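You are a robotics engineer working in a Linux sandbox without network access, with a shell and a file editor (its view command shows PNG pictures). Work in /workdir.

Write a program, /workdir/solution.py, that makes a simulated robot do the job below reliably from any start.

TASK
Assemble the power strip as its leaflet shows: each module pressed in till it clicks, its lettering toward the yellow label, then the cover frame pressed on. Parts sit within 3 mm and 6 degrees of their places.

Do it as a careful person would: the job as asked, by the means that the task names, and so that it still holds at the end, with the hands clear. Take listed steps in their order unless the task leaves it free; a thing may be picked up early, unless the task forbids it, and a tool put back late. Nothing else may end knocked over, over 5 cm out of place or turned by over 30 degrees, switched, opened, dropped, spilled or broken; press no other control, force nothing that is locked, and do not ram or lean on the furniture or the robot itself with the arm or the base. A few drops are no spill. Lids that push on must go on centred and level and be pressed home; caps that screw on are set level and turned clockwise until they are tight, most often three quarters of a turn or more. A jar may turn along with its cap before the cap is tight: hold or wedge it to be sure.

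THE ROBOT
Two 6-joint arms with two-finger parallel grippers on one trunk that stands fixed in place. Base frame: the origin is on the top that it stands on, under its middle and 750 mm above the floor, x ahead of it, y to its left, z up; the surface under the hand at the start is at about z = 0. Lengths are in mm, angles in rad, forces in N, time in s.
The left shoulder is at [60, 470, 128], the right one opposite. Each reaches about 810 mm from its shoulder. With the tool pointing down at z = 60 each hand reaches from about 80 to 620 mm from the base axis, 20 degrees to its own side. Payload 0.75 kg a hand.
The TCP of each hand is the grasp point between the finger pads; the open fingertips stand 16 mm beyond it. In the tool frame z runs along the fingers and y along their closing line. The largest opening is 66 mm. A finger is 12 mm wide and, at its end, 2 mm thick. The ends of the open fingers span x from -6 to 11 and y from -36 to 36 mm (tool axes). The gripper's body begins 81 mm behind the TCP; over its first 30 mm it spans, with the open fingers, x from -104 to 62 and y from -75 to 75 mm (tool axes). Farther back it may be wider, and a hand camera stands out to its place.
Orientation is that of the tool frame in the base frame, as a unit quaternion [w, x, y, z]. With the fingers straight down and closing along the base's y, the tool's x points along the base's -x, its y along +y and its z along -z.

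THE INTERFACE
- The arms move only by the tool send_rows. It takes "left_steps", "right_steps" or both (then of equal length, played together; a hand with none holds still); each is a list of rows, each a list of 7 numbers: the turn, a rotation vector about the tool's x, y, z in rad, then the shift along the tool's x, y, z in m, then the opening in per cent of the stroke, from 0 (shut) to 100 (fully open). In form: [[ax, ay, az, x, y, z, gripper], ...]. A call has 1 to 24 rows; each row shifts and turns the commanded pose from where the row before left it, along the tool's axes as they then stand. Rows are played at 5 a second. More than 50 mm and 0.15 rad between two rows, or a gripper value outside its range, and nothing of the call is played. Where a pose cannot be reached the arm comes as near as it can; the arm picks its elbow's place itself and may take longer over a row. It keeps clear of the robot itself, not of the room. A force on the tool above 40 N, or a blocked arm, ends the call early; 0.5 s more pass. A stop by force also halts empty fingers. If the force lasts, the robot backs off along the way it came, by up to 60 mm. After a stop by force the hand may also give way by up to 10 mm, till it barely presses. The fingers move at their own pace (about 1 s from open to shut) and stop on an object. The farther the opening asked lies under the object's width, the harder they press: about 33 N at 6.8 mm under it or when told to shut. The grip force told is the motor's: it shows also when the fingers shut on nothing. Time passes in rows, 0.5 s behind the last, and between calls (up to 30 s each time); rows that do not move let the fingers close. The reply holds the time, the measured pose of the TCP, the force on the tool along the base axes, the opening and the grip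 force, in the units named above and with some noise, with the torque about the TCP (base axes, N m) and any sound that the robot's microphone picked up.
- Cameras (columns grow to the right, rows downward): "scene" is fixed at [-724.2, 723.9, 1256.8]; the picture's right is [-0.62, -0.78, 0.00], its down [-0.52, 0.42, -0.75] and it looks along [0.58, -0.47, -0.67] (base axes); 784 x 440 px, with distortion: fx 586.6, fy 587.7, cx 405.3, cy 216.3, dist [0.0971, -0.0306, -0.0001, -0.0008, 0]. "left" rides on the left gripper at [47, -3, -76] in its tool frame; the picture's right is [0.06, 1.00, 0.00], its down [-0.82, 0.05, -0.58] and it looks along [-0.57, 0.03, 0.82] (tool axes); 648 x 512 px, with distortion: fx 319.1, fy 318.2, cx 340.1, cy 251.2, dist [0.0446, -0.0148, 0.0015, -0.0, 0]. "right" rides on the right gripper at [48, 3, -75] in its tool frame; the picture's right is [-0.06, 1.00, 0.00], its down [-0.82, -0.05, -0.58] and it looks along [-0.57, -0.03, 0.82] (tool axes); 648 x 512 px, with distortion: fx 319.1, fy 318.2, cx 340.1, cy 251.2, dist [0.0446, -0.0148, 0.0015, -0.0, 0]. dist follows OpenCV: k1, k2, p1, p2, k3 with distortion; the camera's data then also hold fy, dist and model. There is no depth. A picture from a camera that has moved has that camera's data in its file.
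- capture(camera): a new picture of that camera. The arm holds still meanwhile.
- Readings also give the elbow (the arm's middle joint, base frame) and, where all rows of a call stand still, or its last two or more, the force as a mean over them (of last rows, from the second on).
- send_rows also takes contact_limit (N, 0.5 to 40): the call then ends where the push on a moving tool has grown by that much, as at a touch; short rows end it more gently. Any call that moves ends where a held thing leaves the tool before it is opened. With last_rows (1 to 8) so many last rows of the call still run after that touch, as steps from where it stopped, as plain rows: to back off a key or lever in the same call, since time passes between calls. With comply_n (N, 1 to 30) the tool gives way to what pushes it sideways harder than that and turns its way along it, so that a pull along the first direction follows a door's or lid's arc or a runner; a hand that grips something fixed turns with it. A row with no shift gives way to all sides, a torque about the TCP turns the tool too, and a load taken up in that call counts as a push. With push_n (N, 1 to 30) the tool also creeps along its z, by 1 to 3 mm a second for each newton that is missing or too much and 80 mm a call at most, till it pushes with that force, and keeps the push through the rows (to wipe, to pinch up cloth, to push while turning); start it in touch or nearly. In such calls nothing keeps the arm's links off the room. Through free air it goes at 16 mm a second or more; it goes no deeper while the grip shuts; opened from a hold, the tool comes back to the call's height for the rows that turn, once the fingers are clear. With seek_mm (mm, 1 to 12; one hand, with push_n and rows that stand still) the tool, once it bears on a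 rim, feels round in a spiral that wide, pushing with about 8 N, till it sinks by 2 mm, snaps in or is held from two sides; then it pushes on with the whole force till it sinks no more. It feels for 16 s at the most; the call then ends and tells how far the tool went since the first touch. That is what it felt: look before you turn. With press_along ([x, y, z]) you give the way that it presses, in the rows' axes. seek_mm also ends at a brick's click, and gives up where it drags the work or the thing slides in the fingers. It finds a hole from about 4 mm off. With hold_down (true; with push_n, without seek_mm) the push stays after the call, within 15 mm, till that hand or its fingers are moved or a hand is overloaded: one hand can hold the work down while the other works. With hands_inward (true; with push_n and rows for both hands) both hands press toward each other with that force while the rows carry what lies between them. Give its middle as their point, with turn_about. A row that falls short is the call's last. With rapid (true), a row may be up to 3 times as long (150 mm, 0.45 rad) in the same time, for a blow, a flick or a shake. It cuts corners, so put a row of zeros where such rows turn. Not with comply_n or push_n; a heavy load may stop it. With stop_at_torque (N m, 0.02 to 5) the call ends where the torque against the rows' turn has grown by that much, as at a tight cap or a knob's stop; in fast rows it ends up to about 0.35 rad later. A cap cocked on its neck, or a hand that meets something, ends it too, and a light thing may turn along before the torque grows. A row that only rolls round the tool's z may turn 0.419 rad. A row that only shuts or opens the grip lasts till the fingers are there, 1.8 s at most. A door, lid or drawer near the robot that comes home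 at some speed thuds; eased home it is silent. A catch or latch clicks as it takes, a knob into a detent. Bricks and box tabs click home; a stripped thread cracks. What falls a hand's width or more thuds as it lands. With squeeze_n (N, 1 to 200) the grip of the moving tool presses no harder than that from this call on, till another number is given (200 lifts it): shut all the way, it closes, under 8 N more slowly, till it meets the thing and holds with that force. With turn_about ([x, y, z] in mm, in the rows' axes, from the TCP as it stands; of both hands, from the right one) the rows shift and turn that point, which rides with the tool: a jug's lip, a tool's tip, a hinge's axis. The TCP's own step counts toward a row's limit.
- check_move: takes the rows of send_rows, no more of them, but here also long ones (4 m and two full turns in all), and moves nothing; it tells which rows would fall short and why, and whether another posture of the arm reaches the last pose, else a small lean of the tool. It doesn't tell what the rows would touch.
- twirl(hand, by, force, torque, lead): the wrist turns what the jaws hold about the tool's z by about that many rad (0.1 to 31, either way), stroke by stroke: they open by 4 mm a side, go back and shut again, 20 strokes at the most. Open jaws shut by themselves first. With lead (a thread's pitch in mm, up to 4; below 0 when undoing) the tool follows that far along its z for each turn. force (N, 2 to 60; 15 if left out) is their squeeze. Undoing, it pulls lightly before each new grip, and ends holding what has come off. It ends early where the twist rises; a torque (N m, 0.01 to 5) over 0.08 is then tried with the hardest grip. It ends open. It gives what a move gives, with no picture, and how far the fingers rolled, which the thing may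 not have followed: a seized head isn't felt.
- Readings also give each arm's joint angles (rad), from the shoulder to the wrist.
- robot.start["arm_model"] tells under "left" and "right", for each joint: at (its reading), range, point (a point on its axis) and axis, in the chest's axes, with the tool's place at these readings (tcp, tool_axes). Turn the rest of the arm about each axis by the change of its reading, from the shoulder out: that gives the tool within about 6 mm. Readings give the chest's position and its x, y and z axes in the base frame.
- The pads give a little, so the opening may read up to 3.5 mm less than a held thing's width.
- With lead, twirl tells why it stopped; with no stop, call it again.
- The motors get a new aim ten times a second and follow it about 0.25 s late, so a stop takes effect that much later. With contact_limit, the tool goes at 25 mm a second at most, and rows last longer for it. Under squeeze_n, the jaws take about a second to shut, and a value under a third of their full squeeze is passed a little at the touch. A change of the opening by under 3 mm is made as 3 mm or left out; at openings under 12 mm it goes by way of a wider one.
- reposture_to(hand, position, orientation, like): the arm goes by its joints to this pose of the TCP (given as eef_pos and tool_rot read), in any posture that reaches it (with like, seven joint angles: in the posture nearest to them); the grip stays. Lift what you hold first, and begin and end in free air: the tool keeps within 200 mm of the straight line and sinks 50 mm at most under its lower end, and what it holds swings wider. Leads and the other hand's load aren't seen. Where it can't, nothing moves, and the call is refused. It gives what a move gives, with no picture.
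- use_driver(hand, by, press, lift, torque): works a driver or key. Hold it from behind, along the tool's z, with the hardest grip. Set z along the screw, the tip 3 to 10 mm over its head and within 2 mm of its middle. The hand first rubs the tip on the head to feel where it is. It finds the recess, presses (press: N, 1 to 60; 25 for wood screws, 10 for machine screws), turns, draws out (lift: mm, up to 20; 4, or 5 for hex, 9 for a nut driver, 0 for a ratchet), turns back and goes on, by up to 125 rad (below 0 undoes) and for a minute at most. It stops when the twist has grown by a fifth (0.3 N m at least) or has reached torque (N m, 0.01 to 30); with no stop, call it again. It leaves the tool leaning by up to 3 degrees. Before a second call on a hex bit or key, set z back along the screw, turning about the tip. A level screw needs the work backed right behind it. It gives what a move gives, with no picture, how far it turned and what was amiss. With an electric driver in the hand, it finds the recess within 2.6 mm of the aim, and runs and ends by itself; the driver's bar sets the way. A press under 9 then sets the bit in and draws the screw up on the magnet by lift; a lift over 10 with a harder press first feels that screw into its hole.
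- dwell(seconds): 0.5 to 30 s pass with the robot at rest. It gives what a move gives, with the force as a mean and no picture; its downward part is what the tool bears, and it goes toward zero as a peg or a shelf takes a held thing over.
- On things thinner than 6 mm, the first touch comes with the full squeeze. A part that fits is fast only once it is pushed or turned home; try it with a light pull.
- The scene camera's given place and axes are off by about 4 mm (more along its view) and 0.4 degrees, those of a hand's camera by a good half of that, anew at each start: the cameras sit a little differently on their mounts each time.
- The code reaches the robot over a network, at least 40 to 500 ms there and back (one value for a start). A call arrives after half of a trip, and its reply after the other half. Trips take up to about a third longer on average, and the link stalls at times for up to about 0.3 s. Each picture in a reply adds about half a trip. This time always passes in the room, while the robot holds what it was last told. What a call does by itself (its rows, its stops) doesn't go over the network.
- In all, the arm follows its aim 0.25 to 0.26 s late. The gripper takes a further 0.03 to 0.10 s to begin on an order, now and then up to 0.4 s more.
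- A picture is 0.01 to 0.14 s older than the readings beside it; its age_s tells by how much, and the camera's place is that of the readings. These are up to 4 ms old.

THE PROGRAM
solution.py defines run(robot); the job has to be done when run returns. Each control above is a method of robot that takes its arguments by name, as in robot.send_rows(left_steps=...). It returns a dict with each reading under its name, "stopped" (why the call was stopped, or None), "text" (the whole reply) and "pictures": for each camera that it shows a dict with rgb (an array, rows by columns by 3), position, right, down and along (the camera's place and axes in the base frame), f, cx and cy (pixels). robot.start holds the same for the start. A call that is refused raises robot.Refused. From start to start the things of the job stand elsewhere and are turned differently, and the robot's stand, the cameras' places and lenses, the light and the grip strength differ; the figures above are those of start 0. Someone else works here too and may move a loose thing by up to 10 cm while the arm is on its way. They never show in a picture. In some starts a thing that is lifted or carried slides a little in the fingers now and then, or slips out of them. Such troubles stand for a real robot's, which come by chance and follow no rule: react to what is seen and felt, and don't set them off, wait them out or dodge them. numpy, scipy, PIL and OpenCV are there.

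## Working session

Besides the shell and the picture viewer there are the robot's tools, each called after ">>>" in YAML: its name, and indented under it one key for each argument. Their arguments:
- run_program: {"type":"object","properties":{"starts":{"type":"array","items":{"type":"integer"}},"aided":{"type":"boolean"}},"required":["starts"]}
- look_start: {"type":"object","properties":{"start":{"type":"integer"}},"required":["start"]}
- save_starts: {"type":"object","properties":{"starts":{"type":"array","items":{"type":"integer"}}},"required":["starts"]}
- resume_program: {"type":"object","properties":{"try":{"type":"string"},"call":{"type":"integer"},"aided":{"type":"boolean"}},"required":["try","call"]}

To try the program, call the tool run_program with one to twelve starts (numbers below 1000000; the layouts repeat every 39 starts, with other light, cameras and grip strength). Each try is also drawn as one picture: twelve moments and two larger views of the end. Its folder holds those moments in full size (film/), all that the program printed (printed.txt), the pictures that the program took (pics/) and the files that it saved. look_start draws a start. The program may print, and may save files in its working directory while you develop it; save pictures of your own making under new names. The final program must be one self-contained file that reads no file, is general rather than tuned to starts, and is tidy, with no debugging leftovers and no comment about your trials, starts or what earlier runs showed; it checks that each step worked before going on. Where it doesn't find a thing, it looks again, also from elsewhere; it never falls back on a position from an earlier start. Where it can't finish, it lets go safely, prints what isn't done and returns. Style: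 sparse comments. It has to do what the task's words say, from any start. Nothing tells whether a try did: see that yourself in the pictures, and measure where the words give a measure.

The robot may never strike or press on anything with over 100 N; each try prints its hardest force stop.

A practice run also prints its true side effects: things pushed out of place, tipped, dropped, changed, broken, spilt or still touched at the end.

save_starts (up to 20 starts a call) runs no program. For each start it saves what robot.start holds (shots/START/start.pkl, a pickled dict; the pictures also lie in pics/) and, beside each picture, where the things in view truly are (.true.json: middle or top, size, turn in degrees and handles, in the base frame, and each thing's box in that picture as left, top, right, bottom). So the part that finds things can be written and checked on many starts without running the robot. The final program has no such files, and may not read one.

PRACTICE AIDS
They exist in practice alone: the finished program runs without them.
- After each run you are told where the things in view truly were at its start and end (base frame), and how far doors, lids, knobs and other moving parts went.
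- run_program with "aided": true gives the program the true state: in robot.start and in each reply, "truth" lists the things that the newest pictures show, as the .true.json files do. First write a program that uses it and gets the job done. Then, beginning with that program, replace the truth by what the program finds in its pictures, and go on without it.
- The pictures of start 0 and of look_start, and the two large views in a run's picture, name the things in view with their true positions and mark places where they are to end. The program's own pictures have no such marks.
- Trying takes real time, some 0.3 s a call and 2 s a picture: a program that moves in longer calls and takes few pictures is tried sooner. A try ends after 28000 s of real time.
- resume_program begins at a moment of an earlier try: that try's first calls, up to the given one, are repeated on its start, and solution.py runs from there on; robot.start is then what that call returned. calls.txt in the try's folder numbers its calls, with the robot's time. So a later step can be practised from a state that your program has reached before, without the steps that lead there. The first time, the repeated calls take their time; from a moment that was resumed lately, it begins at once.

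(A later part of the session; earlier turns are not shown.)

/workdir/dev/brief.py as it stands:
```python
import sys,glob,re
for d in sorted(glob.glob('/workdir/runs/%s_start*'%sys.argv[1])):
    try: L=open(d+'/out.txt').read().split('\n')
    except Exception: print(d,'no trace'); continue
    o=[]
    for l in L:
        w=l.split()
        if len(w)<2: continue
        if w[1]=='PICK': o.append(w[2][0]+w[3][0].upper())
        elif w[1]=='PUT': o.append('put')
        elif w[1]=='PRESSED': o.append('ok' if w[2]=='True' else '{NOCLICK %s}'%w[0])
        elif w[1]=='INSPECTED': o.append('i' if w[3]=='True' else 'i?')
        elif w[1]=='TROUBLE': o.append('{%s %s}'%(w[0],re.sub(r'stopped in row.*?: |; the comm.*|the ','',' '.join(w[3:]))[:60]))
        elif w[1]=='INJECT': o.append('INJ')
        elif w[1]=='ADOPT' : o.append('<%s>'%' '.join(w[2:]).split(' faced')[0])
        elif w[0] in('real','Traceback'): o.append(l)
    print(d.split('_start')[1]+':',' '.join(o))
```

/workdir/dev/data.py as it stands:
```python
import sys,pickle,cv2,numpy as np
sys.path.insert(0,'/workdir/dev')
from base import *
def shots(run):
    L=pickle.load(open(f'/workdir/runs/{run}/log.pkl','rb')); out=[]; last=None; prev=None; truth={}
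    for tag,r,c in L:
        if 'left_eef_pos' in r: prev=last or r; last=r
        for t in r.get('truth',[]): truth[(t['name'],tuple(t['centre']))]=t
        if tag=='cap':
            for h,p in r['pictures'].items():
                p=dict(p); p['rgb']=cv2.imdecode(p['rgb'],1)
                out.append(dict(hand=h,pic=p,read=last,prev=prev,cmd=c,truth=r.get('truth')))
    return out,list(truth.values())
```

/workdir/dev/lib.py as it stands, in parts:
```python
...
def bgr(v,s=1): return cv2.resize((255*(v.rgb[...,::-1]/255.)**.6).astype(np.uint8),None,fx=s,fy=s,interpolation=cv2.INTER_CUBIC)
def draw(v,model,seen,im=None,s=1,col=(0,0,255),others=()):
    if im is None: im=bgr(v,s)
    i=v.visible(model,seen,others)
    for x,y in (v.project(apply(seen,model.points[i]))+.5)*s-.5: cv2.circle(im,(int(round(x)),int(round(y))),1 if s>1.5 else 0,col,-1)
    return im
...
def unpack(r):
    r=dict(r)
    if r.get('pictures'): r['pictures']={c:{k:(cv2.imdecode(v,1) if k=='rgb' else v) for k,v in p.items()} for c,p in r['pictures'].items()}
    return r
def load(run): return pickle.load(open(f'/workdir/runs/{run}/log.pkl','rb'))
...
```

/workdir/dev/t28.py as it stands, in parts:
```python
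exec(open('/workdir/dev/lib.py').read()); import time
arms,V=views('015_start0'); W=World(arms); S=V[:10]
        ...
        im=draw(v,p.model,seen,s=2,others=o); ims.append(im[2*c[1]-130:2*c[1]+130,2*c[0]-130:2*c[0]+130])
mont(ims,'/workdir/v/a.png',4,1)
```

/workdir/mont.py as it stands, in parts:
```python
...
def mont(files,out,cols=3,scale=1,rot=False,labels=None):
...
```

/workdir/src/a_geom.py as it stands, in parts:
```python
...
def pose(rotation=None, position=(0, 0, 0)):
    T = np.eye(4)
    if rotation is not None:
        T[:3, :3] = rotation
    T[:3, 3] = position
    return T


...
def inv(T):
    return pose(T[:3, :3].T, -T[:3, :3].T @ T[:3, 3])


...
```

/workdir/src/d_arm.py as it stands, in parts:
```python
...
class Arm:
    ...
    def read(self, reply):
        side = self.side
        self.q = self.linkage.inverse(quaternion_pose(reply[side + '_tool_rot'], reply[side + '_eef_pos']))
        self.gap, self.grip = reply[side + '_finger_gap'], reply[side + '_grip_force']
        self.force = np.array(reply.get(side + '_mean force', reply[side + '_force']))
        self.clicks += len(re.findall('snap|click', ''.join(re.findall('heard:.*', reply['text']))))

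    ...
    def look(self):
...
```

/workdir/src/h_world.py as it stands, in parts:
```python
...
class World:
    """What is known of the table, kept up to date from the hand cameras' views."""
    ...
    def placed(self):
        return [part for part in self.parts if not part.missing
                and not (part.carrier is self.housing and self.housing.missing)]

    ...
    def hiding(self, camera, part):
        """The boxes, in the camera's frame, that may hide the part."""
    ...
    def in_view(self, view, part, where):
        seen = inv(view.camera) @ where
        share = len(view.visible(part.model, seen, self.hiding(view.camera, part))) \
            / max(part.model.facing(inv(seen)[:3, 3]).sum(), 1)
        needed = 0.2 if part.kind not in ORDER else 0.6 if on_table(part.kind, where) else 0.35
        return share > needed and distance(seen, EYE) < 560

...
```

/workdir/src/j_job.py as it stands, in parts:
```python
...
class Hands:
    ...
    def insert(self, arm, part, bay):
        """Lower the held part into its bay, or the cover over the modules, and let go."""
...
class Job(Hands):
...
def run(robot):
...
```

>>> run_program:
  starts: [0,1,3,5,6,7]
  aided: true

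```text
start 0: the program ran to its end; ended at 987 s after 494 calls; force stops 0; side effects: none; picture: runs/016_start0/film.png
truly, at the start (base frame, mm): strip housing middle [139.0, -113.0, 15.0], turned -5.0 degrees; white socket module middle [237.0, 94.0, 13.0], turned 100.0 degrees; white socket module middle [245.0, -213.0, 13.0], turned -148.0 degrees; orange charger module middle [358.0, -285.0, 13.0], turned -88.0 degrees; white socket module middle [146.0, 132.0, 13.0], turned -102.0 degrees; blue data module middle [432.0, -206.0, 11.0], turned 90.0 degrees; blue data module middle [149.0, -3.0, 11.0], turned 10.0 degrees; cover frame middle [346.0, -51.0, 6.0], turned -99.0 degrees; power strip leaflet middle [529.0, 83.0, 133.0], turned -86.0 degrees
truly, at the end (base frame, mm): strip housing middle [139.0, -113.0, 15.0], turned -5.0 degrees; white socket module middle [45.0, -106.0, 29.0], turned -5.0 degrees; white socket module middle [91.0, -109.0, 29.0], turned -5.0 degrees; orange charger module middle [137.0, -113.0, 29.0], turned -5.0 degrees; white socket module middle [183.0, -116.0, 29.0], turned -5.0 degrees; blue data module middle [218.0, -120.0, 29.0], turned -5.0 degrees; blue data module middle [243.0, -121.0, 29.0], turned -5.0 degrees; cover frame middle [139.0, -113.0, 36.0], turned -5.0 degrees; tea towel middle [446.0, 465.0, 3.0], its own corners [[320.0, 565.0, 1.0], [319.0, 559.0, 3.0], [327.0, 560.0, 4.0], [330.0, 563.0, 7.0]], 26% lying open
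The power strip is assembled.

start 1: the program ran to its end; ended at 539 s after 341 calls; force stops 6, the hardest at 44 N; side effects: none; picture: runs/016_start1/film.png
truly, at the start (base frame, mm): strip housing middle [248.0, -54.0, 15.0], turned -86.0 degrees; white socket module middle [142.0, 327.0, 13.0], turned -6.0 degrees; white socket module middle [487.0, -341.0, 13.0], turned 144.0 degrees; orange charger module middle [206.0, -415.0, 13.0], turned 167.0 degrees; white socket module middle [146.0, 39.0, 13.0], turned -80.0 degrees; blue data module middle [171.0, -184.0, 11.0], turned -42.0 degrees; blue data module middle [292.0, 266.0, 11.0], turned 6.0 degrees; cover frame middle [345.0, -31.0, 6.0], turned -92.0 degrees; power strip leaflet middle [526.0, -21.0, 133.0], turned -88.0 degrees
truly, at the end (base frame, mm): strip housing middle [248.0, -54.0, 15.0], turned -86.0 degrees; white socket module middle [142.0, 327.0, 13.0], turned -6.0 degrees; white socket module middle [298.0, -310.0, 13.0], turned 33.0 degrees; orange charger module middle [206.0, -415.0, 13.0], turned 167.0 degrees; white socket module middle [242.0, 40.0, 29.0], turned -86.0 degrees; blue data module middle [171.0, -184.0, 11.0], turned -42.0 degrees; blue data module middle [292.0, 266.0, 11.0], turned 6.0 degrees; cover frame middle [345.0, -31.0, 6.0], turned -92.0 degrees; tea towel middle [446.0, 465.0, 3.0], its own corners [[320.0, 565.0, 1.0], [319.0, 559.0, 3.0], [327.0, 560.0, 4.0], [330.0, 563.0, 7.0]], 26% lying open
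Gave up: the white module does not go in. Not done: the white module of bay 2, the white module of bay 4, the orange module of bay 3, the blue module of bay 5, the blue module of bay 6, the cover frame.

start 3: the program ran to its end; ended at 978 s after 572 calls; force stops 0; side effects: none; picture: runs/016_start3/film.png
truly, at the start (base frame, mm): strip housing middle [91.0, 110.0, 15.0], turned 7.0 degrees; white socket module middle [181.0, 254.0, 13.0], turned 136.0 degrees; white socket module middle [-4.0, -203.0, 13.0], turned 140.0 degrees; orange charger module middle [340.0, -192.0, 13.0], turned -159.0 degrees; white socket module middle [13.0, 280.0, 13.0], turned 45.0 degrees; blue data module middle [96.0, -129.0, 11.0], turned -60.0 degrees; blue data module middle [199.0, -146.0, 11.0], turned 16.0 degrees; cover frame middle [267.0, -35.0, 6.0], turned -90.0 degrees; power strip leaflet middle [429.0, 100.0, 133.0], turned -90.0 degrees; tea towel middle [346.0, 465.0, 3.0], its own corners [[220.0, 565.0, 1.0], [219.0, 559.0, 3.0], [227.0, 560.0, 4.0], [230.0, 563.0, 7.0]], 26% lying open
truly, at the end (base frame, mm): strip housing middle [91.0, 113.0, 15.0], turned 8.0 degrees; white socket module middle [43.0, 107.0, 29.0], turned 8.0 degrees; white socket module middle [134.0, 120.0, 29.0], turned 8.0 degrees; orange charger module middle [89.0, 113.0, 29.0], turned 8.0 degrees; white socket module middle [-2.0, 100.0, 29.0], turned 8.0 degrees; blue data module middle [194.0, 129.0, 29.0], turned 8.0 degrees; blue data module middle [169.0, 125.0, 29.0], turned 8.0 degrees; cover frame middle [91.0, 113.0, 36.0], turned 8.0 degrees; tea towel middle [346.0, 465.0, 3.0], its own corners [[220.0, 565.0, 1.0], [219.0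, 559.0, 3.0], [227.0, 560.0, 4.0], [230.0, 563.0, 7.0]], 26% lying open; power strip leaflet middle [429.0, 100.0, 133.0], turned -90.0 degrees
The power strip is assembled.

start 5: the program ran to its end; ended at 986 s after 494 calls; force stops 0; side effects: none; picture: runs/016_start5/film.png
truly, at the start (base frame, mm): strip housing middle [202.0, 23.0, 15.0], turned 69.0 degrees; white socket module middle [300.0, 366.0, 13.0], turned 0.0 degrees; white socket module middle [142.0, -256.0, 13.0], turned -78.0 degrees; orange charger module middle [-26.0, -175.0, 13.0], turned -172.0 degrees; white socket module middle [141.0, 254.0, 13.0], turned 39.0 degrees; blue data module middle [232.0, -161.0, 11.0], turned 140.0 degrees; blue data module middle [249.0, 237.0, 11.0], turned 39.0 degrees; cover frame middle [322.0, 2.0, 6.0], turned -90.0 degrees; tea towel middle [396.0, 515.0, 3.0], its own corners [[270.0, 615.0, 1.0], [269.0, 609.0, 3.0], [277.0, 610.0, 4.0], [280.0, 613.0, 7.0]], 26% lying open; power strip leaflet middle [479.0, 122.0, 133.0], turned -86.0 degrees; used paper cup middle [716.0, -76.0, 46.0], turned -111.0 degrees; used paper cup middle [719.0, -186.0, 46.0], turned -90.0 degrees
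truly, at the end (base frame, mm): strip housing middle [202.0, 23.0, 15.0], turned 69.0 degrees; white socket module middle [184.0, -22.0, 29.0], turned 69.0 degrees; white socket module middle [168.0, -65.0, 29.0], turned 69.0 degrees; orange charger module middle [201.0, 21.0, 29.0], turned 69.0 degrees; white socket module middle [217.0, 64.0, 29.0], turned 69.0 degrees; blue data module middle [239.0, 120.0, 29.0], turned 69.0 degrees; blue data module middle [230.0, 97.0, 29.0], turned 69.0 degrees; cover frame middle [202.0, 23.0, 36.0], turned 69.0 degrees; tea towel middle [396.0, 515.0, 3.0], its own corners [[270.0, 615.0, 1.0], [269.0, 609.0, 3.0], [277.0, 610.0, 4.0], [280.0, 613.0, 7.0]], 26% lying open; power strip leaflet middle [479.0, 122.0, 133.0], turned -86.0 degrees
The power strip is assembled.

start 6: the program ran to its end; ended at 848 s after 464 calls; force stops 2, the hardest at 40 N; side effects: none; picture: runs/016_start6/film.png
truly, at the start (base frame, mm): strip housing middle [200.0, 53.0, 15.0], turned 118.0 degrees; white socket module middle [58.0, 177.0, 13.0], turned 118.0 degrees; white socket module middle [244.0, -217.0, 13.0], turned 116.0 degrees; orange charger module middle [128.0, -117.0, 13.0], turned 164.0 degrees; white socket module middle [235.0, 223.0, 13.0], turned -77.0 degrees; blue data module middle [410.0, -255.0, 11.0], turned -168.0 degrees; blue data module middle [305.0, 260.0, 11.0], turned -130.0 degrees; cover frame middle [364.0, 49.0, 6.0], turned 90.0 degrees; power strip leaflet middle [529.0, 200.0, 133.0], turned -90.0 degrees; tea towel middle [446.0, 565.0, 3.0], its own corners [[320.0, 665.0, 1.0], [319.0, 659.0, 3.0], [327.0, 660.0, 4.0], [330.0, 663.0, 7.0]], 26% lying open
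truly, at the end (base frame, mm): strip housing middle [200.0, 53.0, 15.0], turned 118.0 degrees; white socket module middle [223.0, 10.0, 29.0], turned 118.0 degrees; white socket module middle [245.0, -30.0, 29.0], turned 118.0 degrees; orange charger module middle [201.0, 51.0, 29.0], turned 118.0 degrees; white socket module middle [179.0, 91.0, 29.0], turned 118.0 degrees; blue data module middle [151.0, 145.0, 29.0], turned 118.0 degrees; blue data module middle [162.0, 122.0, 29.0], turned 118.0 degrees; cover frame middle [200.0, 53.0, 36.0], turned 118.0 degrees; power strip leaflet middle [529.0, 200.0, 133.0], turned -90.0 degrees; tea towel middle [446.0, 565.0, 3.0], its own corners [[320.0, 665.0, 1.0], [319.0, 659.0, 3.0], [327.0, 660.0, 4.0], [330.0, 663.0, 7.0]], 26% lying open
The power strip is assembled.

start 7: the program ran to its end; ended at 704 s after 427 calls; force stops 0; side effects: none; picture: runs/016_start7/film.png
truly, at the start (base frame, mm): strip housing middle [113.0, 175.0, 15.0], turned -100.0 degrees; white socket module middle [214.0, 262.0, 13.0], turned 1.0 degrees; white socket module middle [214.0, 55.0, 13.0], turned 24.0 degrees; orange charger module middle [303.0, -175.0, 13.0], turned -23.0 degrees; white socket module middle [219.0, 175.0, 13.0], turned 104.0 degrees; blue data module middle [298.0, -260.0, 11.0], turned 152.0 degrees; blue data module middle [196.0, -63.0, 11.0], turned 108.0 degrees; cover frame middle [320.0, 20.0, 6.0], turned -90.0 degrees; power strip leaflet middle [466.0, 151.0, 133.0], turned -90.0 degrees; tea towel middle [396.0, 515.0, 3.0], its own corners [[270.0, 615.0, 1.0], [269.0, 609.0, 3.0], [277.0, 610.0, 4.0], [280.0, 613.0, 7.0]], 26% lying open
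truly, at the end (base frame, mm): strip housing middle [113.0, 174.0, 15.0], turned -100.0 degrees; white socket module middle [129.0, 267.0, 30.0], turned -100.0 degrees; white socket module middle [122.0, 222.0, 30.0], turned -100.0 degrees; orange charger module middle [114.0, 177.0, 29.0], turned -100.0 degrees; white socket module middle [106.0, 131.0, 29.0], turned -100.0 degrees; blue data module middle [100.0, 96.0, 29.0], turned -100.0 degrees; blue data module middle [96.0, 72.0, 29.0], turned -100.0 degrees; cover frame middle [113.0, 174.0, 36.0], turned -100.0 degrees; tea towel middle [396.0, 515.0, 3.0], its own corners [[270.0, 615.0, 1.0], [269.0, 609.0, 3.0], [277.0, 610.0, 4.0], [280.0, 613.0, 7.0]], 26% lying open; power strip leaflet middle [466.0, 151.0, 133.0], turned -90.0 degrees
The power strip is assembled.
```

```bash
cd /workdir; python dev/brief.py 016
```

```text
0: wR ok wR {#69 white module is not where it was} <white [ 249. -215. 13.] lean 0 up 2> i wR ok wR ok oR ok {#212 blue module is not where it was} <blue [124. 72. 10.] lean 0 up 0> i bL {#227 blue module is not where it was} <blue [ 436. -203. 10.] lean 0 up 0> i bR put bR ok bL {#334 blue module is not where it was} <blue [124. 72. 10.] lean 0 up 0> i bL put bR {#379 blue module has turned in fingers} put bR {#415 blue module does not sit in its place} bR ok cR ok real 669 cpu 127
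1: wL {#38 fingers missed white module} wL ok wL {#79 white module is not where it was} <white [ 489. -344. 13.] lean 0 up 2> wR {#132 housing has moved} {#148 right arm force on tool passed its limit at 40 N (readings a} {#172 right arm force on tool passed its limit at 40 N (readings a} {#203 right arm force on tool passed its limit at 44 N (readings a} {#220 right arm force on tool passed its limit at 43 N (readings a} put wR {#271 right arm force on tool passed its limit at 44 N (readings a} {#295 right arm force on tool passed its limit at 44 N (readings a} {#329 white module does not go in} put real 522 cpu 117
3: wL ok wL ok wR ok oR put oL ok i bR put bL {#294 blue module is not where it was} <blue [174. 118. 48.] lean 2 up 2> bL {#310 fingers missed blue module} bL {#315 blue module is not where it was} <blue [176. 124. 37.] lean 3 up 2> bL {#334 housing is not where it was} <housing [ 96. 113. 15.] lean 0 up 2> {#342 housing is not where it was} <housing [ 96. 113. 15.] lean 0 up 2> put bL {#402 blue module does not go in} put bL {#431 blue module sits badly in fingers} bL ok bR put bL ok cL ok real 683 cpu 134
5: wR ok wL ok wL {#105 white module is not where it was} <white [136. 259. 13.] lean 0 up 2> wL ok oR {#163 orange module is not where it was} <orange [ -2. -243. 13.] lean 0 up 2> oR {#179 right arm held thing left tool} <orange [82. 7. 13.] lean 0 up 2> i? oL put i oR put oR ok {#291 blue module is not where it was} <blue [246. 242. 10.] lean 0 up 0> i bL put bL ok bR put bL ok cR ok real 660 cpu 126
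6: wR ok wR {#70 white module is not where it was} <white [242. 228. 13.] lean 0 up 2> i wL ok wL ok oR {#178 orange module is not where it was} <orange [ 98. -64. 21.] lean 0 up 0> <orange [ 98. -50. 13.] lean 0 up 2> i oL {NOCLICK #230} ok {#249 blue module is not where it was} <blue [ 413. -256. 10.] lean 0 up 0> i i bL put bL ok bR put bL ok cR ok real 613 cpu 122
7: wL ok wL put wL ok wL {#129 white module is not where it was} <white [229. 175. 13.] lean 0 up 2> wL ok oR {#185 housing is not where it was} <housing [122. 173. 15.] lean 0 up 2> put oL ok i bR put bL ok bR put bL ok cL ok real 554 cpu 114
```

```bash
cd /workdir; cut -c1-210 runs/016_start1/out.txt | head -75
```

```text
   #28 search 10 missing []
#28 PICK white left [146. 325.  13.] tilt 0.0 faced True
   #31 see w0.85 b0.86
   #33 see w0.87 b0.83
   #35 l None ["left hand out of reach, approached as far as the arm can: row 1 (row 1: the arm would meet the robot's body; short by 6.0 mm and 0.0 rad)"] F [-0.1 -0.7  5.4] z 46.3
   #36 l None ["left hand out of reach, approached as far as the arm can: row 1 (row 1: the arm would meet the robot's body; short by 6.0 mm and 0.0 rad)"] F [-1.  -0.2  4.5] z 46.2
#38 TROUBLE Failed the fingers missed the white module
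#39 PICK white left [150.  37.  13.] tilt 0.0 faced True
   #42 see h0.64 w0.87 w0.88 b0.90
   #44 see h0.66 w0.89 w0.86 b0.89
   #50 hold True [ 0.3 -1.4  0.3 -1.5  0.3  0.3] gap 40.9 rel [   0.4   -1.4    6.2 -100.2  -95.5   47.8] ('wh', 146, 40, 62, -80, 0)
#50 INSERT white 0 tilt 2.0
   #52 hold True [ 0.2  0.1  0.  -0.1  0.   0.3] gap 40.9 rel [  0.   -0.1   0.1 -91.8  -1.   60.6] ('wh', 241, 38, 75, -86, 1)
   #52 see h0.82 c0.76 b0.87
   #55 hold True [-0.4 -0.  -0.1 -0.  -0.1  0.2] gap 40.9 rel [ -0.3   0.   -0.  -91.1   0.1  39.2] ('wh', 242, 37, 53, -86, 1)
   #55 see h0.85 c0.84 b0.89
   #59 hold True [ 0.1 -0.1  0.   0.1 -0.  -0. ] gap 40.9 rel [  0.6  -0.3   0.  -93.4   0.   25. ] ('wh', 241, 39, 39, -86, 1)
   #59 see h0.86 c0.82 b0.90
   #61 lodged True [0.  0.  0.  0.  0.  8.5]
   #64 see h0.84 c0.72 w0.95 o0.77 b0.80
   #64 lodged True [ 0.7  0.5 -0.   0.5 -0.1 11. ]
   bear 14 F [ 1. -1. 13.] z 64.7
   bear 18 F [-1.  4. 14.] z 64.6
   bear 22 F [ 1. -2. 21.] z 63.3
   bear 26 F [-1.  1. 22.] z 62.8
   #75 l None ['heard: snap'] F [-2.08  4.9  23.01] z 58.8
   bear 29 F [-2.  5. 23.] z 58.8
#76 PRESSED True
#76 PICK white left [149.  34.  13.] tilt 0.0 faced True
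   #79 see h0.61 b0.90
#79 TROUBLE Failed the white module is not where it was
#80 FIND white
   #83 see h0.74 c0.80 b0.83
   #83 search 1 missing ['white']
   #87 see h0.74 c0.80 b0.84
   #87 see h0.82 c0.79 w0.86 b0.79
   #87 search 2 missing ['white']
   #90 see h0.74 c0.80 b0.83
   #90 see h0.82 c0.79 w0.86 b0.79
   #90 see b0.84
   #90 search 3 missing ['white']
   #116 see h0.75 c0.80 b0.84
   #116 see h0.82 c0.79 w0.86 b0.79
   #116 see b0.84
   #116 see w0.85 b0.80
   #116 see h0.77 b0.79
   #116 see h0.70 c0.79 w0.88 b0.90
   #116 see h0.74 b0.75
   #116 see w0.89
   #116 see h0.94 c0.88 o0.89 b0.94
   #116 see h0.88 c0.86 b0.97
   #116 see h0.84 c0.87 o0.89
   #116 see h0.81 c0.95 b0.87
   #116 see h0.87 o0.83 b0.76
   #116 ADOPT white [ 489. -344.   13.] lean 0 up 2 faced True ['0.88', '0.84', '0.72'] ('wh', 487, -341, 13, 144, 0)
   #116 search 13 missing []
#116 PICK white right [ 488. -344.   13.] tilt 0.0 faced True
   #120 see h0.78 w0.82 b0.80
   #122 see h0.80 w0.76
   #128 hold True [-0.2 -0.9 -0.1 -1.2 -0.   3.3] gap 40.9 rel [  -1.2   -0.4 -130.8  315.7  225.7   48.7] ('wh', 487, -341, 61, 144, 0)
#128 INSERT white 1 tilt 1.0
   #132 hold True [ 0.1 -0.1  0.   0.   0.1 -0.1] gap 40.9 rel [  0.9  -0.6  -0.1 -51.3   5.1  60.1] ('wh', 235, 6, 73, -85, 1)
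   #132 see h0.55 c0.75
#132 TROUBLE Failed the housing has moved
#133 INSERT white 1 tilt 1.0
   #135 hold True [-0.1 -0.   0.   0.  -0.  -0. ] gap 40.9 rel [  0.   -0.1   0.1 -46.2   0.6  60.6] ('wh', 244, 18, 74, -86, 1)
   #135 see h0.59 c0.81
   #138 hold True [-0.1 -0.  -0.1  0.  -0.  -0. ] gap 40.9 rel [ -0.3   0.5  -0.3 -47.2   0.8  41.1] ('wh', 244, 18, 55, -86, 2)
   #138 see h0.61 c0.84
   #142 hold True [-0.1  0.2  0.2  0.7  0.1  0.1] gap 40.9 rel [  0.8   2.2   0.2 -51.3   2.4  40.2] ('wh', 245, 23, 54, -86, 1)
   #142 see h0.62 c0.85
   #145 hold True [-0.6  0.2 -0.2 -0.1 -0.2  0.1] gap 40.9 rel [ -0.6   0.8   0.2 -48.3   0.4  40.6] ('wh', 243, 19, 55, -86, 0)
   #145 see h0.60 c0.84
   #148 r stopped in row 6 (right hand): the force on the tool passed its limit at 40 N (the reading [] F [-1.3 -4.4  0. ] z 71.4
#148 TROUBLE Failed the right arm stopped in row 6 (right hand): the force on the tool passed its limit at 40 N (the readings are from after the stop); the commanded pose is now the measured one
```

```bash
cd /workdir; cat > dev/replay.py <<'EOF'
"""Replays a logged run through the current code till the calls differ; then gives the job's state."""
exec(open('/workdir/dev/lib.py').read())
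class Done(BaseException): pass
class Replay:
    class Refused(Exception): pass
    def __init__(s,run,upto): s.L=load(run); s.start=unpack(s.L[0][2]); s.i=0; s.upto=upto
    def __getattr__(s,name):
        def call(**kw):
            s.i+=1
            if s.i>s.upto or s.L[s.i][0]!=name: raise Done()
            return unpack(s.L[s.i][2])
        return call
def replay(r,upto):
    R=Replay(r,upto); box=[]; init=Job.__init__
    def keep(s,robot): init(s,robot); box.append(s)
    Job.__init__=keep
    try: run(R)
    except Done: pass
    Job.__init__=init
    if R.i<=upto: print('diverged at',R.i)
    return box[0],R
def view_at(job,R,i):
    kw,r=R.L[i][1:]; arm=job.arms[kw['camera']=='right']; R.i=i-1; R.upto=i; return arm.look()
def show(job,v,s=1.0):
    im=bgr(v,s); W=job.world
    for p in W.placed(): draw(v,p.model,inv(v.camera)@p.pose,im,s,others=W.hiding(v.camera,p))
    return im
EOF
cat > dev/t30.py <<'EOF'
exec(open('/workdir/dev/replay.py').read())
r=sys.argv[1]; ims=[]; want=list(map(int,sys.argv[2:]))
_see=World.see
def see(w,v,wanted=None):
    i=v.arm.robot.i; on=i in want and getattr(v,'shown',0)==0
    if on:
        v.shown=1; im=bgr(v)
        for p in w.placed(): draw(v,p.model,inv(v.camera)@p.pose,im,1,(0,0,255),w.hiding(v.camera,p))
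        if wanted: print(i,'in view',w.in_view(v,wanted,wanted.pose),wanted.pose[:3,3])
    f=_see(w,v,wanted)
    if on:
        for p,x in f.items(): draw(v,p.model,x.seen,im,1,(0,255,0),w.hiding(v.camera,p))
        ims.append((i,im)); print(i,[(p.kind,round(float(x.quality),2),x.count) for p,x in f.items()],np.degrees([a.offsets for a in w.arms]).round(1).tolist())
    return f
World.see=see
job,R=replay(r,max(want))
mont(ims,'/workdir/v/a.png',min(len(ims),3),1)
EOF
cat mont.py; python dev/t30.py 016_start1 42 79 120 122 132 135
```

```text
import sys,cv2,numpy as np
def mont(files,out,cols=3,scale=1,rot=False,labels=None):
    ims=[]
    for i,f in enumerate(files):
        im=cv2.imread(f) if isinstance(f,str) else f.copy()
        if rot: im=im[::-1,::-1].copy()
        if scale!=1: im=cv2.resize(im,None,fx=scale,fy=scale,interpolation=cv2.INTER_AREA if scale<1 else cv2.INTER_CUBIC)
        lab=labels[i] if labels else (f[-28:] if isinstance(f,str) else str(i))
        cv2.putText(im,str(lab),(3,14),0,0.45,(0,255,255),1)
        ims.append(im)
    h=max(i.shape[0] for i in ims); w=max(i.shape[1] for i in ims)
    rows=(len(ims)+cols-1)//cols
    M=np.zeros((rows*h,cols*w,3),np.uint8)
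    for k,im in enumerate(ims):
        M[k//cols*h:k//cols*h+im.shape[0],k%cols*w:k%cols*w+im.shape[1]]=im
    cv2.imwrite(out,M)
42 in view True [150.09  36.81  13.  ]
42 [('housing', 0.64, 479), ('white', 0.87, 105), ('white', 0.88, 96), ('blue', 0.9, 160)] [[0.5, -0.3, -0.0, -1.5, -1.1, 1.0], [-0.6, -0.4, 0.1, 0.2, 0.3, 1.3]]
79 in view True [148.7   34.31  13.  ]
79 [('housing', 0.61, 486), ('blue', 0.9, 160)] [[0.5, -0.2, -0.0, -1.6, -1.0, 1.0], [-0.6, -0.6, 0.2, 0.2, 0.3, 1.3]]
120 in view True [ 488.2 -343.7   13. ]
120 [('housing', 0.78, 351), ('white', 0.82, 182), ('blue', 0.8, 133)] [[0.5, -0.5, 0.3, -1.6, -1.0, 0.9], [-0.3, -0.4, 0.0, 0.1, 0.2, 1.4]]
122 in view True [ 487.18 -343.1    13.  ]
122 [('housing', 0.8, 140), ('white', 0.76, 182)] [[0.5, -0.5, 0.3, -1.6, -1.0, 0.9], [-0.3, -0.4, 0.0, 0.1, 0.3, 1.4]]
132 in view True [237.08 -46.98  15.  ]
132 [('housing', 0.55, 381), ('cover', 0.75, 243)] [[0.6, -0.5, 0.3, -1.6, -1.0, 0.9], [-0.3, -0.3, -0.0, 0.1, 0.2, 1.4]]
135 in view True [249.21 -29.15  15.  ]
135 [('housing', 0.59, 397), ('cover', 0.81, 298)] [[0.6, -0.5, 0.4, -1.6, -1.0, 1.0], [-0.3, -0.3, -0.0, 0.1, 0.2, 1.4]]Traceback (most recent call last):
  File "/workdir/dev/t30.py", line 17, in <module>
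    mont(ims,'/workdir/v/a.png',min(len(ims),3),1)
    ~~~~^^^^^^^^^^^^^^^^^^^^^^^^^^^^^^^^^^^^^^^^^^
  File "/workdir/mont.py", line 5, in mont
    im=cv2.imread(f) if isinstance(f,str) else f.copy()
                                               ^^^^^^
AttributeError: 'tuple' object has no attribute 'copy'
```

```bash
cd /workdir; sed -i "s/^mont(ims,.*/mont([m for _,m in ims],'\/workdir\/v\/a.png',min(len(ims),3),1,labels=[i for i,_ in ims])/" dev/t30.py; python dev/t30.py 016_start1 42 79 120 122 132 135 >/dev/null
```

```text
(no output)
```

View /workdir/v/a.png

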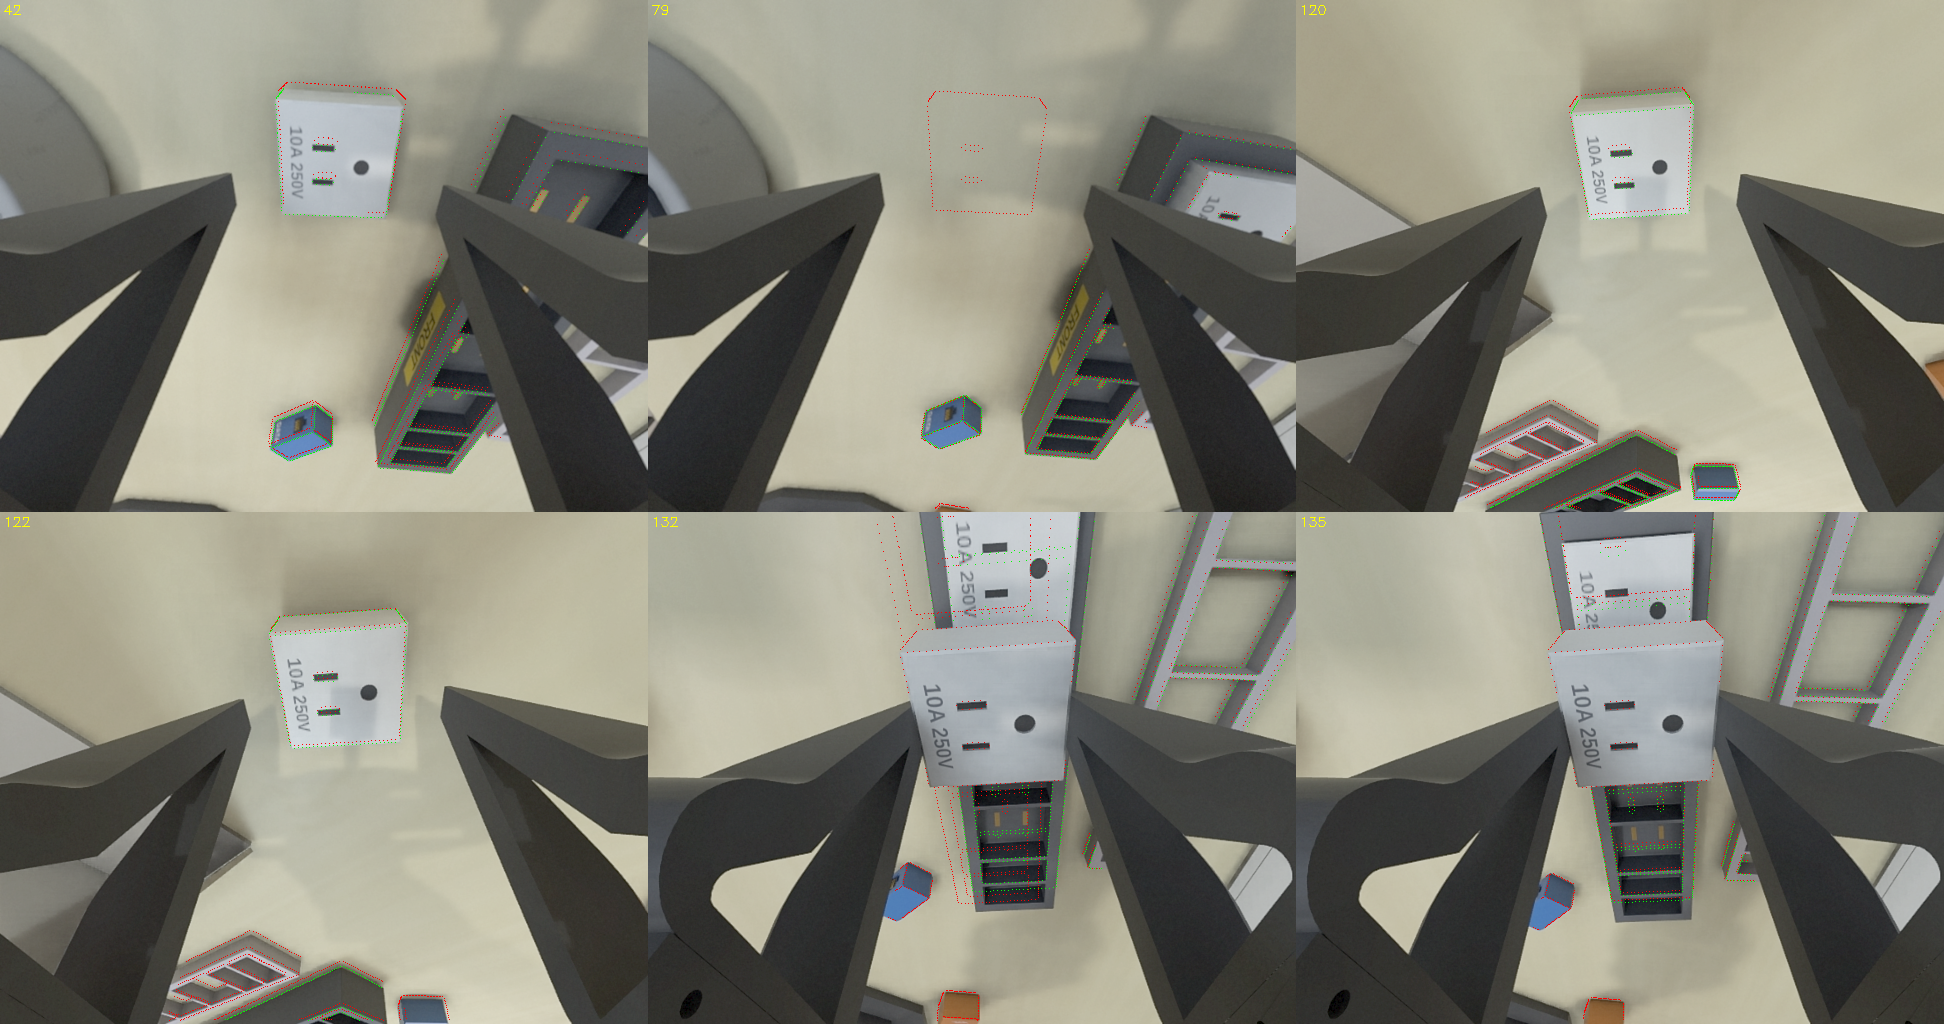

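```bash
cd /workdir; (python dev/t30.py 016_start0 69 212 227 334; cp v/a.png v/a0.png) ; python dev/t30.py 016_start5 105 291; python - <<'EOF'
import sys; sys.path.insert(0,'/workdir')
import cv2, numpy as np
from mont import mont
a=cv2.imread('/workdir/v/a0.png'); b=cv2.imread('/workdir/v/a.png')
a[512:,648:]=b; cv2.imwrite('/workdir/v/a.png',a)
EOF
```

```text
69 in view False [148.78 133.11  13.  ]
69 [] [[-0.8, 0.4, -0.2, 3.4, -0.5, -0.9], [-0.7, 0.2, -1.0, 1.6, 0.5, 0.9]]
212 in view False [153.26   0.67  10.5 ]
212 [('housing', 0.54, 171), ('cover', 0.63, 546)] [[-0.8, 0.2, 0.1, 3.3, -0.5, -1.0], [-0.6, 0.3, -1.0, 1.7, 0.4, 0.9]]
227 in view True [152.3    0.53  10.5 ]
227 [('housing', 0.72, 389)] [[-0.8, 0.2, 0.3, 3.3, -0.7, -1.0], [-0.6, 0.2, -0.9, 1.7, 0.4, 0.9]]
334 in view True [113.59  86.07  10.5 ]
334 [('housing', 0.73, 555)] [[-0.9, 0.2, 0.3, 3.3, -0.6, -1.1], [-0.6, 0.3, -1.0, 1.7, 0.4, 0.9]]
105 in view True [303.59 370.56  13.  ]
105 [] [[-1.8, 1.1, -1.1, 6.2, 0.6, 0.1], [0.4, 1.2, -2.3, -1.3, 2.6, 4.2]]
291 in view False [ 227.91 -158.76   10.5 ]
291 [] [[-1.9, 1.2, -1.1, 6.0, 0.7, -0.0], [0.5, 0.6, -1.5, -1.2, 2.3, 4.3]]
```

View /workdir/v/a.png

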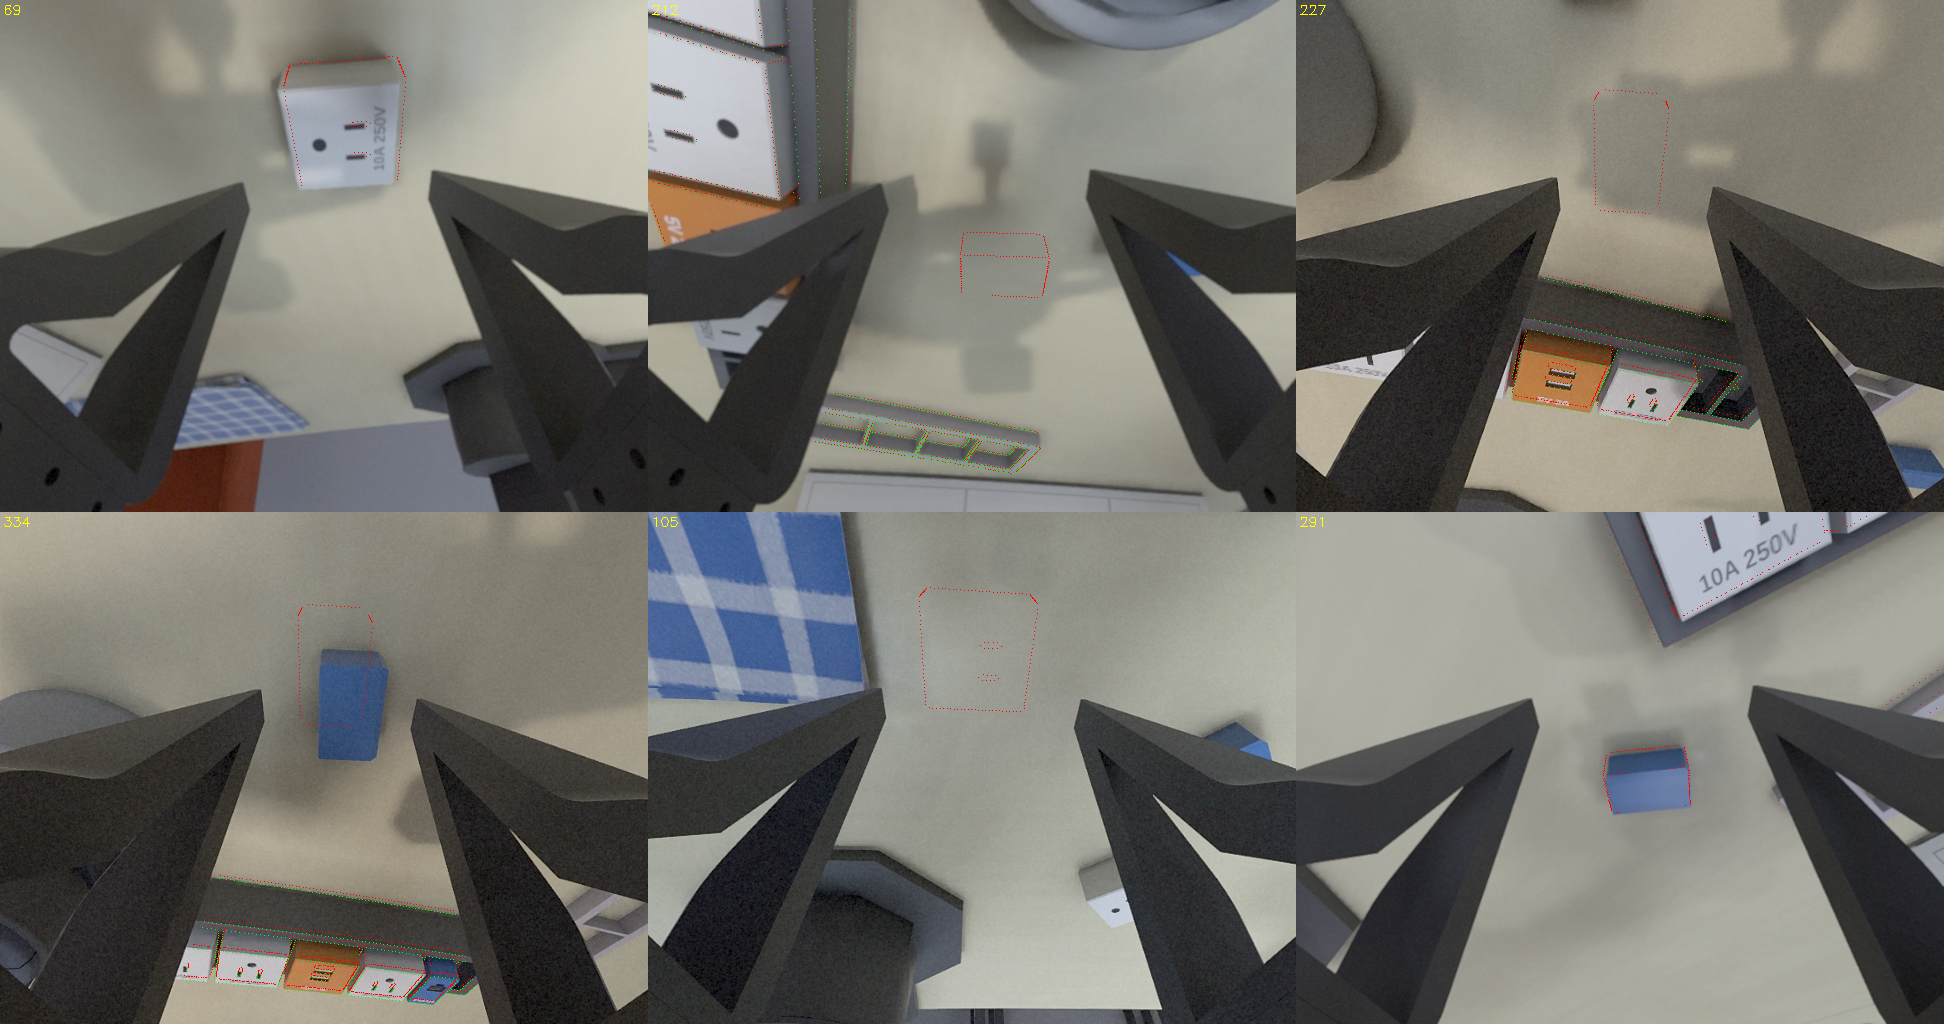

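```bash
cd /workdir; sed -n '/^#2[5-9][0-9] PICK blue/,/#345/p' runs/016_start3/out.txt | grep -v bear | cut -c1-170 | tail -48; echo; sed -n '/#3[5-7][0-9] PUT/,/#425/p' runs/016_start0/out.txt | grep -v bear | cut -c1-170 | head -40
```

```text
   #448 hold True [ 1.8  2.1  0.3 -0.5  0.2  0.6] gap 40.8 rel [ 1.8  1.9  0.7 78.9  3.1 40.3] ('bl', 169, 128, 54, 9, 2)
   #448 see h0.83
   #452 hold True [-1.  -0.3 -0.2  0.   0.2  0.4] gap 40.8 rel [-1.5 -0.4 -0.3 78.4  1.1 25.1] ('bl', 169, 125, 38, 8, 4)
   #452 see h0.78
   #454 lodged True [0.  0.  0.  0.  0.  8.5]
   #457 see h0.84 b0.90 b0.90
   #457 lodged True [-0.3 -2.5 -0.1 -1.   0.7 10. ]
   #466 l None ['heard: snap'] F [ 1.36 -4.32 19.34] z 58.4
#467 PRESSED True
#467 PICK blue right [ 102. -128.   10.] tilt 0.0 faced True
   #471 see h0.58 b0.85
   #473 see h0.55 b0.69
   #479 hold True [ 0.1  3.5  0.2  2.1 -0.4 -0.8] gap 40.8 rel [ -50.9  -74.9  -54.4  -30.7 -241.5   48.2] ('bl', 96, -129, 61, -88, 90)
#479 PUT blue [  90. -140.   10.] tilt 3.0
   #482 hold True [-0.2 -0.1 -0.5 -0.2  1.   0. ] gap 40.8 rel [ -96.8  -47.1  -97.   -43.9 -251.2   36.8] ('bl', 84, -141, 50, 66, 94)
#488 PICK blue left [  90. -140.   10.] tilt 45.0 faced True
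   #492 see b0.85
   #494 see b0.86
   #500 hold True [-0.3  0.8  0.5 -0.2  0.4 -1.6] gap 40.8 rel [ -95.7  -45.8  -97.   -41.8 -253.5   41.1] ('bl', 86, -143, 56, 83, 90)
#500 INSERT blue 5 tilt 44.0
   #504 hold True [ 0.3  0.6 -0.7  0.3  0.1  0.1] gap 40.8 rel [ -0.2   1.2  -0.7 104.4   2.1  63.3] ('bl', 192, 130, 78, 8, 1)
   #504 see h0.80
   #507 hold True [-0.3 -0.4  0.7  0.1 -0.  -0. ] gap 40.8 rel [ -1.   -1.    0.7 106.3   1.9  39.6] ('bl', 194, 130, 54, 9, 3)
   #507 see h0.73
   #511 hold True [-0.1  0.1  0.3 -0.3 -0.  -0.1] gap 40.8 rel [ -0.6   0.4   0.3 104.9   1.   24.8] ('bl', 193, 129, 40, 8, 1)
   #511 see h0.66
   #513 lodged True [0.  0.  0.  0.  0.  8.5]
   #517 see h0.71 c0.82 b0.94
   #517 lodged True [ 0.8 -0.  -0.1 -0.6  0.3 10.7]
   #526 l None ['heard: snap'] F [ 2.6  -4.96 19.43] z 58.4
#527 PRESSED True
#527 PICK cover left [274. -34.   6.] tilt 0.0 faced True
   #531 see h0.62 c0.76
   #533 see h0.60 c0.69
   #539 hold True [-0.2 -0.4 -0.   1.3 -0.3  0.9] gap 56.9 rel [   0.     0.8  -98.1  154.5 -172.4   34.1] ('co', 268, -34, 50, -90, 1)
#539 INSERT cover None tilt 0.0
   #543 hold True [ 0.2  0.2 -0.  -0.2  0.1 -0.4] gap 56.9 rel [ 0.1 -0.  -0.4  1.1  2.8 67.9] ('co', 92, 116, 83, 8, 0)
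   #543 see h0.80
   #546 hold True [-0.2 -0.  -0.  -0.  -0.  -0. ] gap 56.9 rel [-0.2 -0.3 -0.1  0.2  2.8 45.7] ('co', 91, 115, 61, 8, 0)
   #546 see h0.75
   #550 hold True [-0.1  0.  -0.   0.  -0.  -0.1] gap 56.9 rel [-0.9 -0.4  0.   0.1  0.9 25.8] ('co', 91, 114, 41, 8, 1)
   #550 see h0.87
   #552 lodged True [0. 0. 0. 0. 0. 3.]
   #555 see h0.70 c0.86
   #555 lodged True [-0.4 -0.2  0.  -0.3  1.1  0.6]
   #567 l None ['heard: snap'] F [ 0.7   1.77 27.62] z 57.2
#568 PRESSED True
real 683 cpu 134

#355 PUT blue [ 90. 200.  10.] tilt 3.0
   #358 hold True [ 0.   0.7  0.  -0.   0.  -0. ] gap 40.9 rel [ 93.4 -48.9  94.2 -74.3 305.8  37. ] ('bl', 89, 200, 52, 110, 87)
#364 PICK blue right [ 90. 200.  10.] tilt 52.0 faced True
   #368 see b0.78
   #370 see b0.78
   #376 hold True [-0.2 -0.8  0.2 -0.2  0.8 -0.4] gap 40.9 rel [ 94.  -48.9  93.4 -75.4 306.4  38.3] ('bl', 89, 197, 53, 73, 89)
#376 INSERT blue 5 tilt 38.0
   #379 hold True [ -0.1 -11.8   0.1   3.9  -1.3   5.4] gap 40.9 rel [  1.  -11.2  -0.2 108.8   0.2  70.5] ('bl', 244, -118, 80, -5, 2)
#379 TROUBLE Failed the blue module has turned in the fingers
#380 PUT blue [210. 200.  10.] tilt 40.0
   #383 hold True [ 0.3 13.2 -0.2 -5.   1.3 -4.3] gap 40.9 rel [ 42.8 -68.1  54.4  43.2 320.8  33.9] ('bl', 206, 204, 49, 60, 77)
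#389 PICK blue right [210. 200.  10.] tilt 52.0 faced True
   #392 see b0.93
   #394 see b0.77
   #400 hold True [-0.1 -0.2  0.3 -0.  -0.5 -0. ] gap 40.9 rel [ 49.4 -79.1  50.6  47.5 313.4  38.9] ('bl', 209, 196, 54, 75, 89)
#400 INSERT blue 5 tilt 38.0
   #403 hold True [-2.4 -6.7  0.7  1.8 -0.1  2.1] gap 40.9 rel [ -2.1  -6.8   0.5 108.7   0.1  64.8] ('bl', 246, -120, 77, -5, 0)
   #403 see h0.79 c0.73
   #406 hold True [ 1.4  9.1 -0.3 -0.3 -0.8  2.2] gap 40.9 rel [  1.4   9.9  -0.3 104.2  -2.8  42.4] ('bl', 241, -121, 53, -5, 8)
   #406 see h0.67 c0.73
   #410 hold True [ 0.8 -3.8 -0.2 -1.5  0.9 -5.9] gap 40.9 rel [  1.5  -3.8  -0.2 104.   -1.   20.9] ('bl', 243, -121, 37, -5, 3)
   #410 see h0.77
   #412 lodged True [0.  0.  0.  0.  0.  8.5]
   #415 see h0.69 c0.70 b0.79
   #415 lodged False [ 0.3 -0.2 -0.1 -1.9 -0.8 14.9]
#415 TROUBLE Failed the blue module does not sit in its place
   #415 lodged False [ 0.3 -0.2 -0.1 -1.9 -0.8 14.9]
#415 PICK blue right [ 244. -119.   44.] tilt 0.0 faced True
   #418 see h0.73 b0.75
   #420 see h0.68 b0.69
   #426 hold True [-1.2 -0.1  0.8  0.9 -1.1  0.8] gap 40.9 rel [  1.1  -1.1  -0.2 104.7   1.3  73.1] ('bl', 244, -121, 87, -5, 3)
#426 INSERT blue 5 tilt 1.0
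   #428 hold True [-0.2 -0.3 -0.3  0.1 -0.   0.4] gap 40.9 rel [ -0.2  -0.3   0.  104.4   1.2  61.8] ('bl', 243, -121, 75, -4, 1)
   #428 see h0.72
   #431 hold True [ 0.9 -2.7  0.1 -0.2  0.  -0. ] gap 40.9 rel [  0.9  -2.9   0.1 103.7   2.2  39.6] ('bl', 243, -120, 54, -4, 1)
   #431 see h0.65
   #435 hold True [ 0.7 -1.3 -0.2  0.4 -0.1 -0.2] gap 40.9 rel [  0.4  -1.7  -0.3 104.9   1.   24.1] ('bl', 243, -121, 38, -5, 2)
   #435 see h0.68
   #437 lodged True [0.  0.  0.  0.  0.  8.5]
   #440 see h0.73 b0.75
```

```bash
cd /workdir; python dev/t30.py 016_start3 288 291 294 334 342 | cut -c1-150; cp v/a.png v/a0.png; python dev/t30.py 016_start7 185| cut -c1-150; python - <<'EOF'
import cv2
a=cv2.imread('/workdir/v/a0.png'); b=cv2.imread('/workdir/v/a.png')
a[-512:,-648:]=b; cv2.imwrite('/workdir/v/a.png',a)
EOF
```

```text
294 in view True [176.02 118.66  37.5 ]
294 [('housing', 0.8, 615)] [[-1.6, 0.5, -0.8, 4.0, -1.6, 1.9], [0.7, 0.5, -0.8, -2.2, -1.2, 0.1]]
334 in view False [ 96.83 109.55  15.  ]
334 [('cover', 0.78, 191)] [[-1.6, 0.5, -0.8, 4.1, -1.6, 1.9], [0.7, 0.5, -0.8, -2.2, -1.2, 0.1]]
342 in view False [ 96.58 113.34  15.  ]
342 [] [[-1.6, 0.5, -0.8, 4.1, -1.6, 1.9], [0.7, 0.5, -0.8, -2.2, -1.3, 0.1]]
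185 in view False [122.09 174.64  15.  ]
185 [] [[0.2, -0.4, 0.0, -1.7, -3.0, -1.1], [-1.3, 0.1, -0.5, 1.0, 0.1, -0.5]]
```

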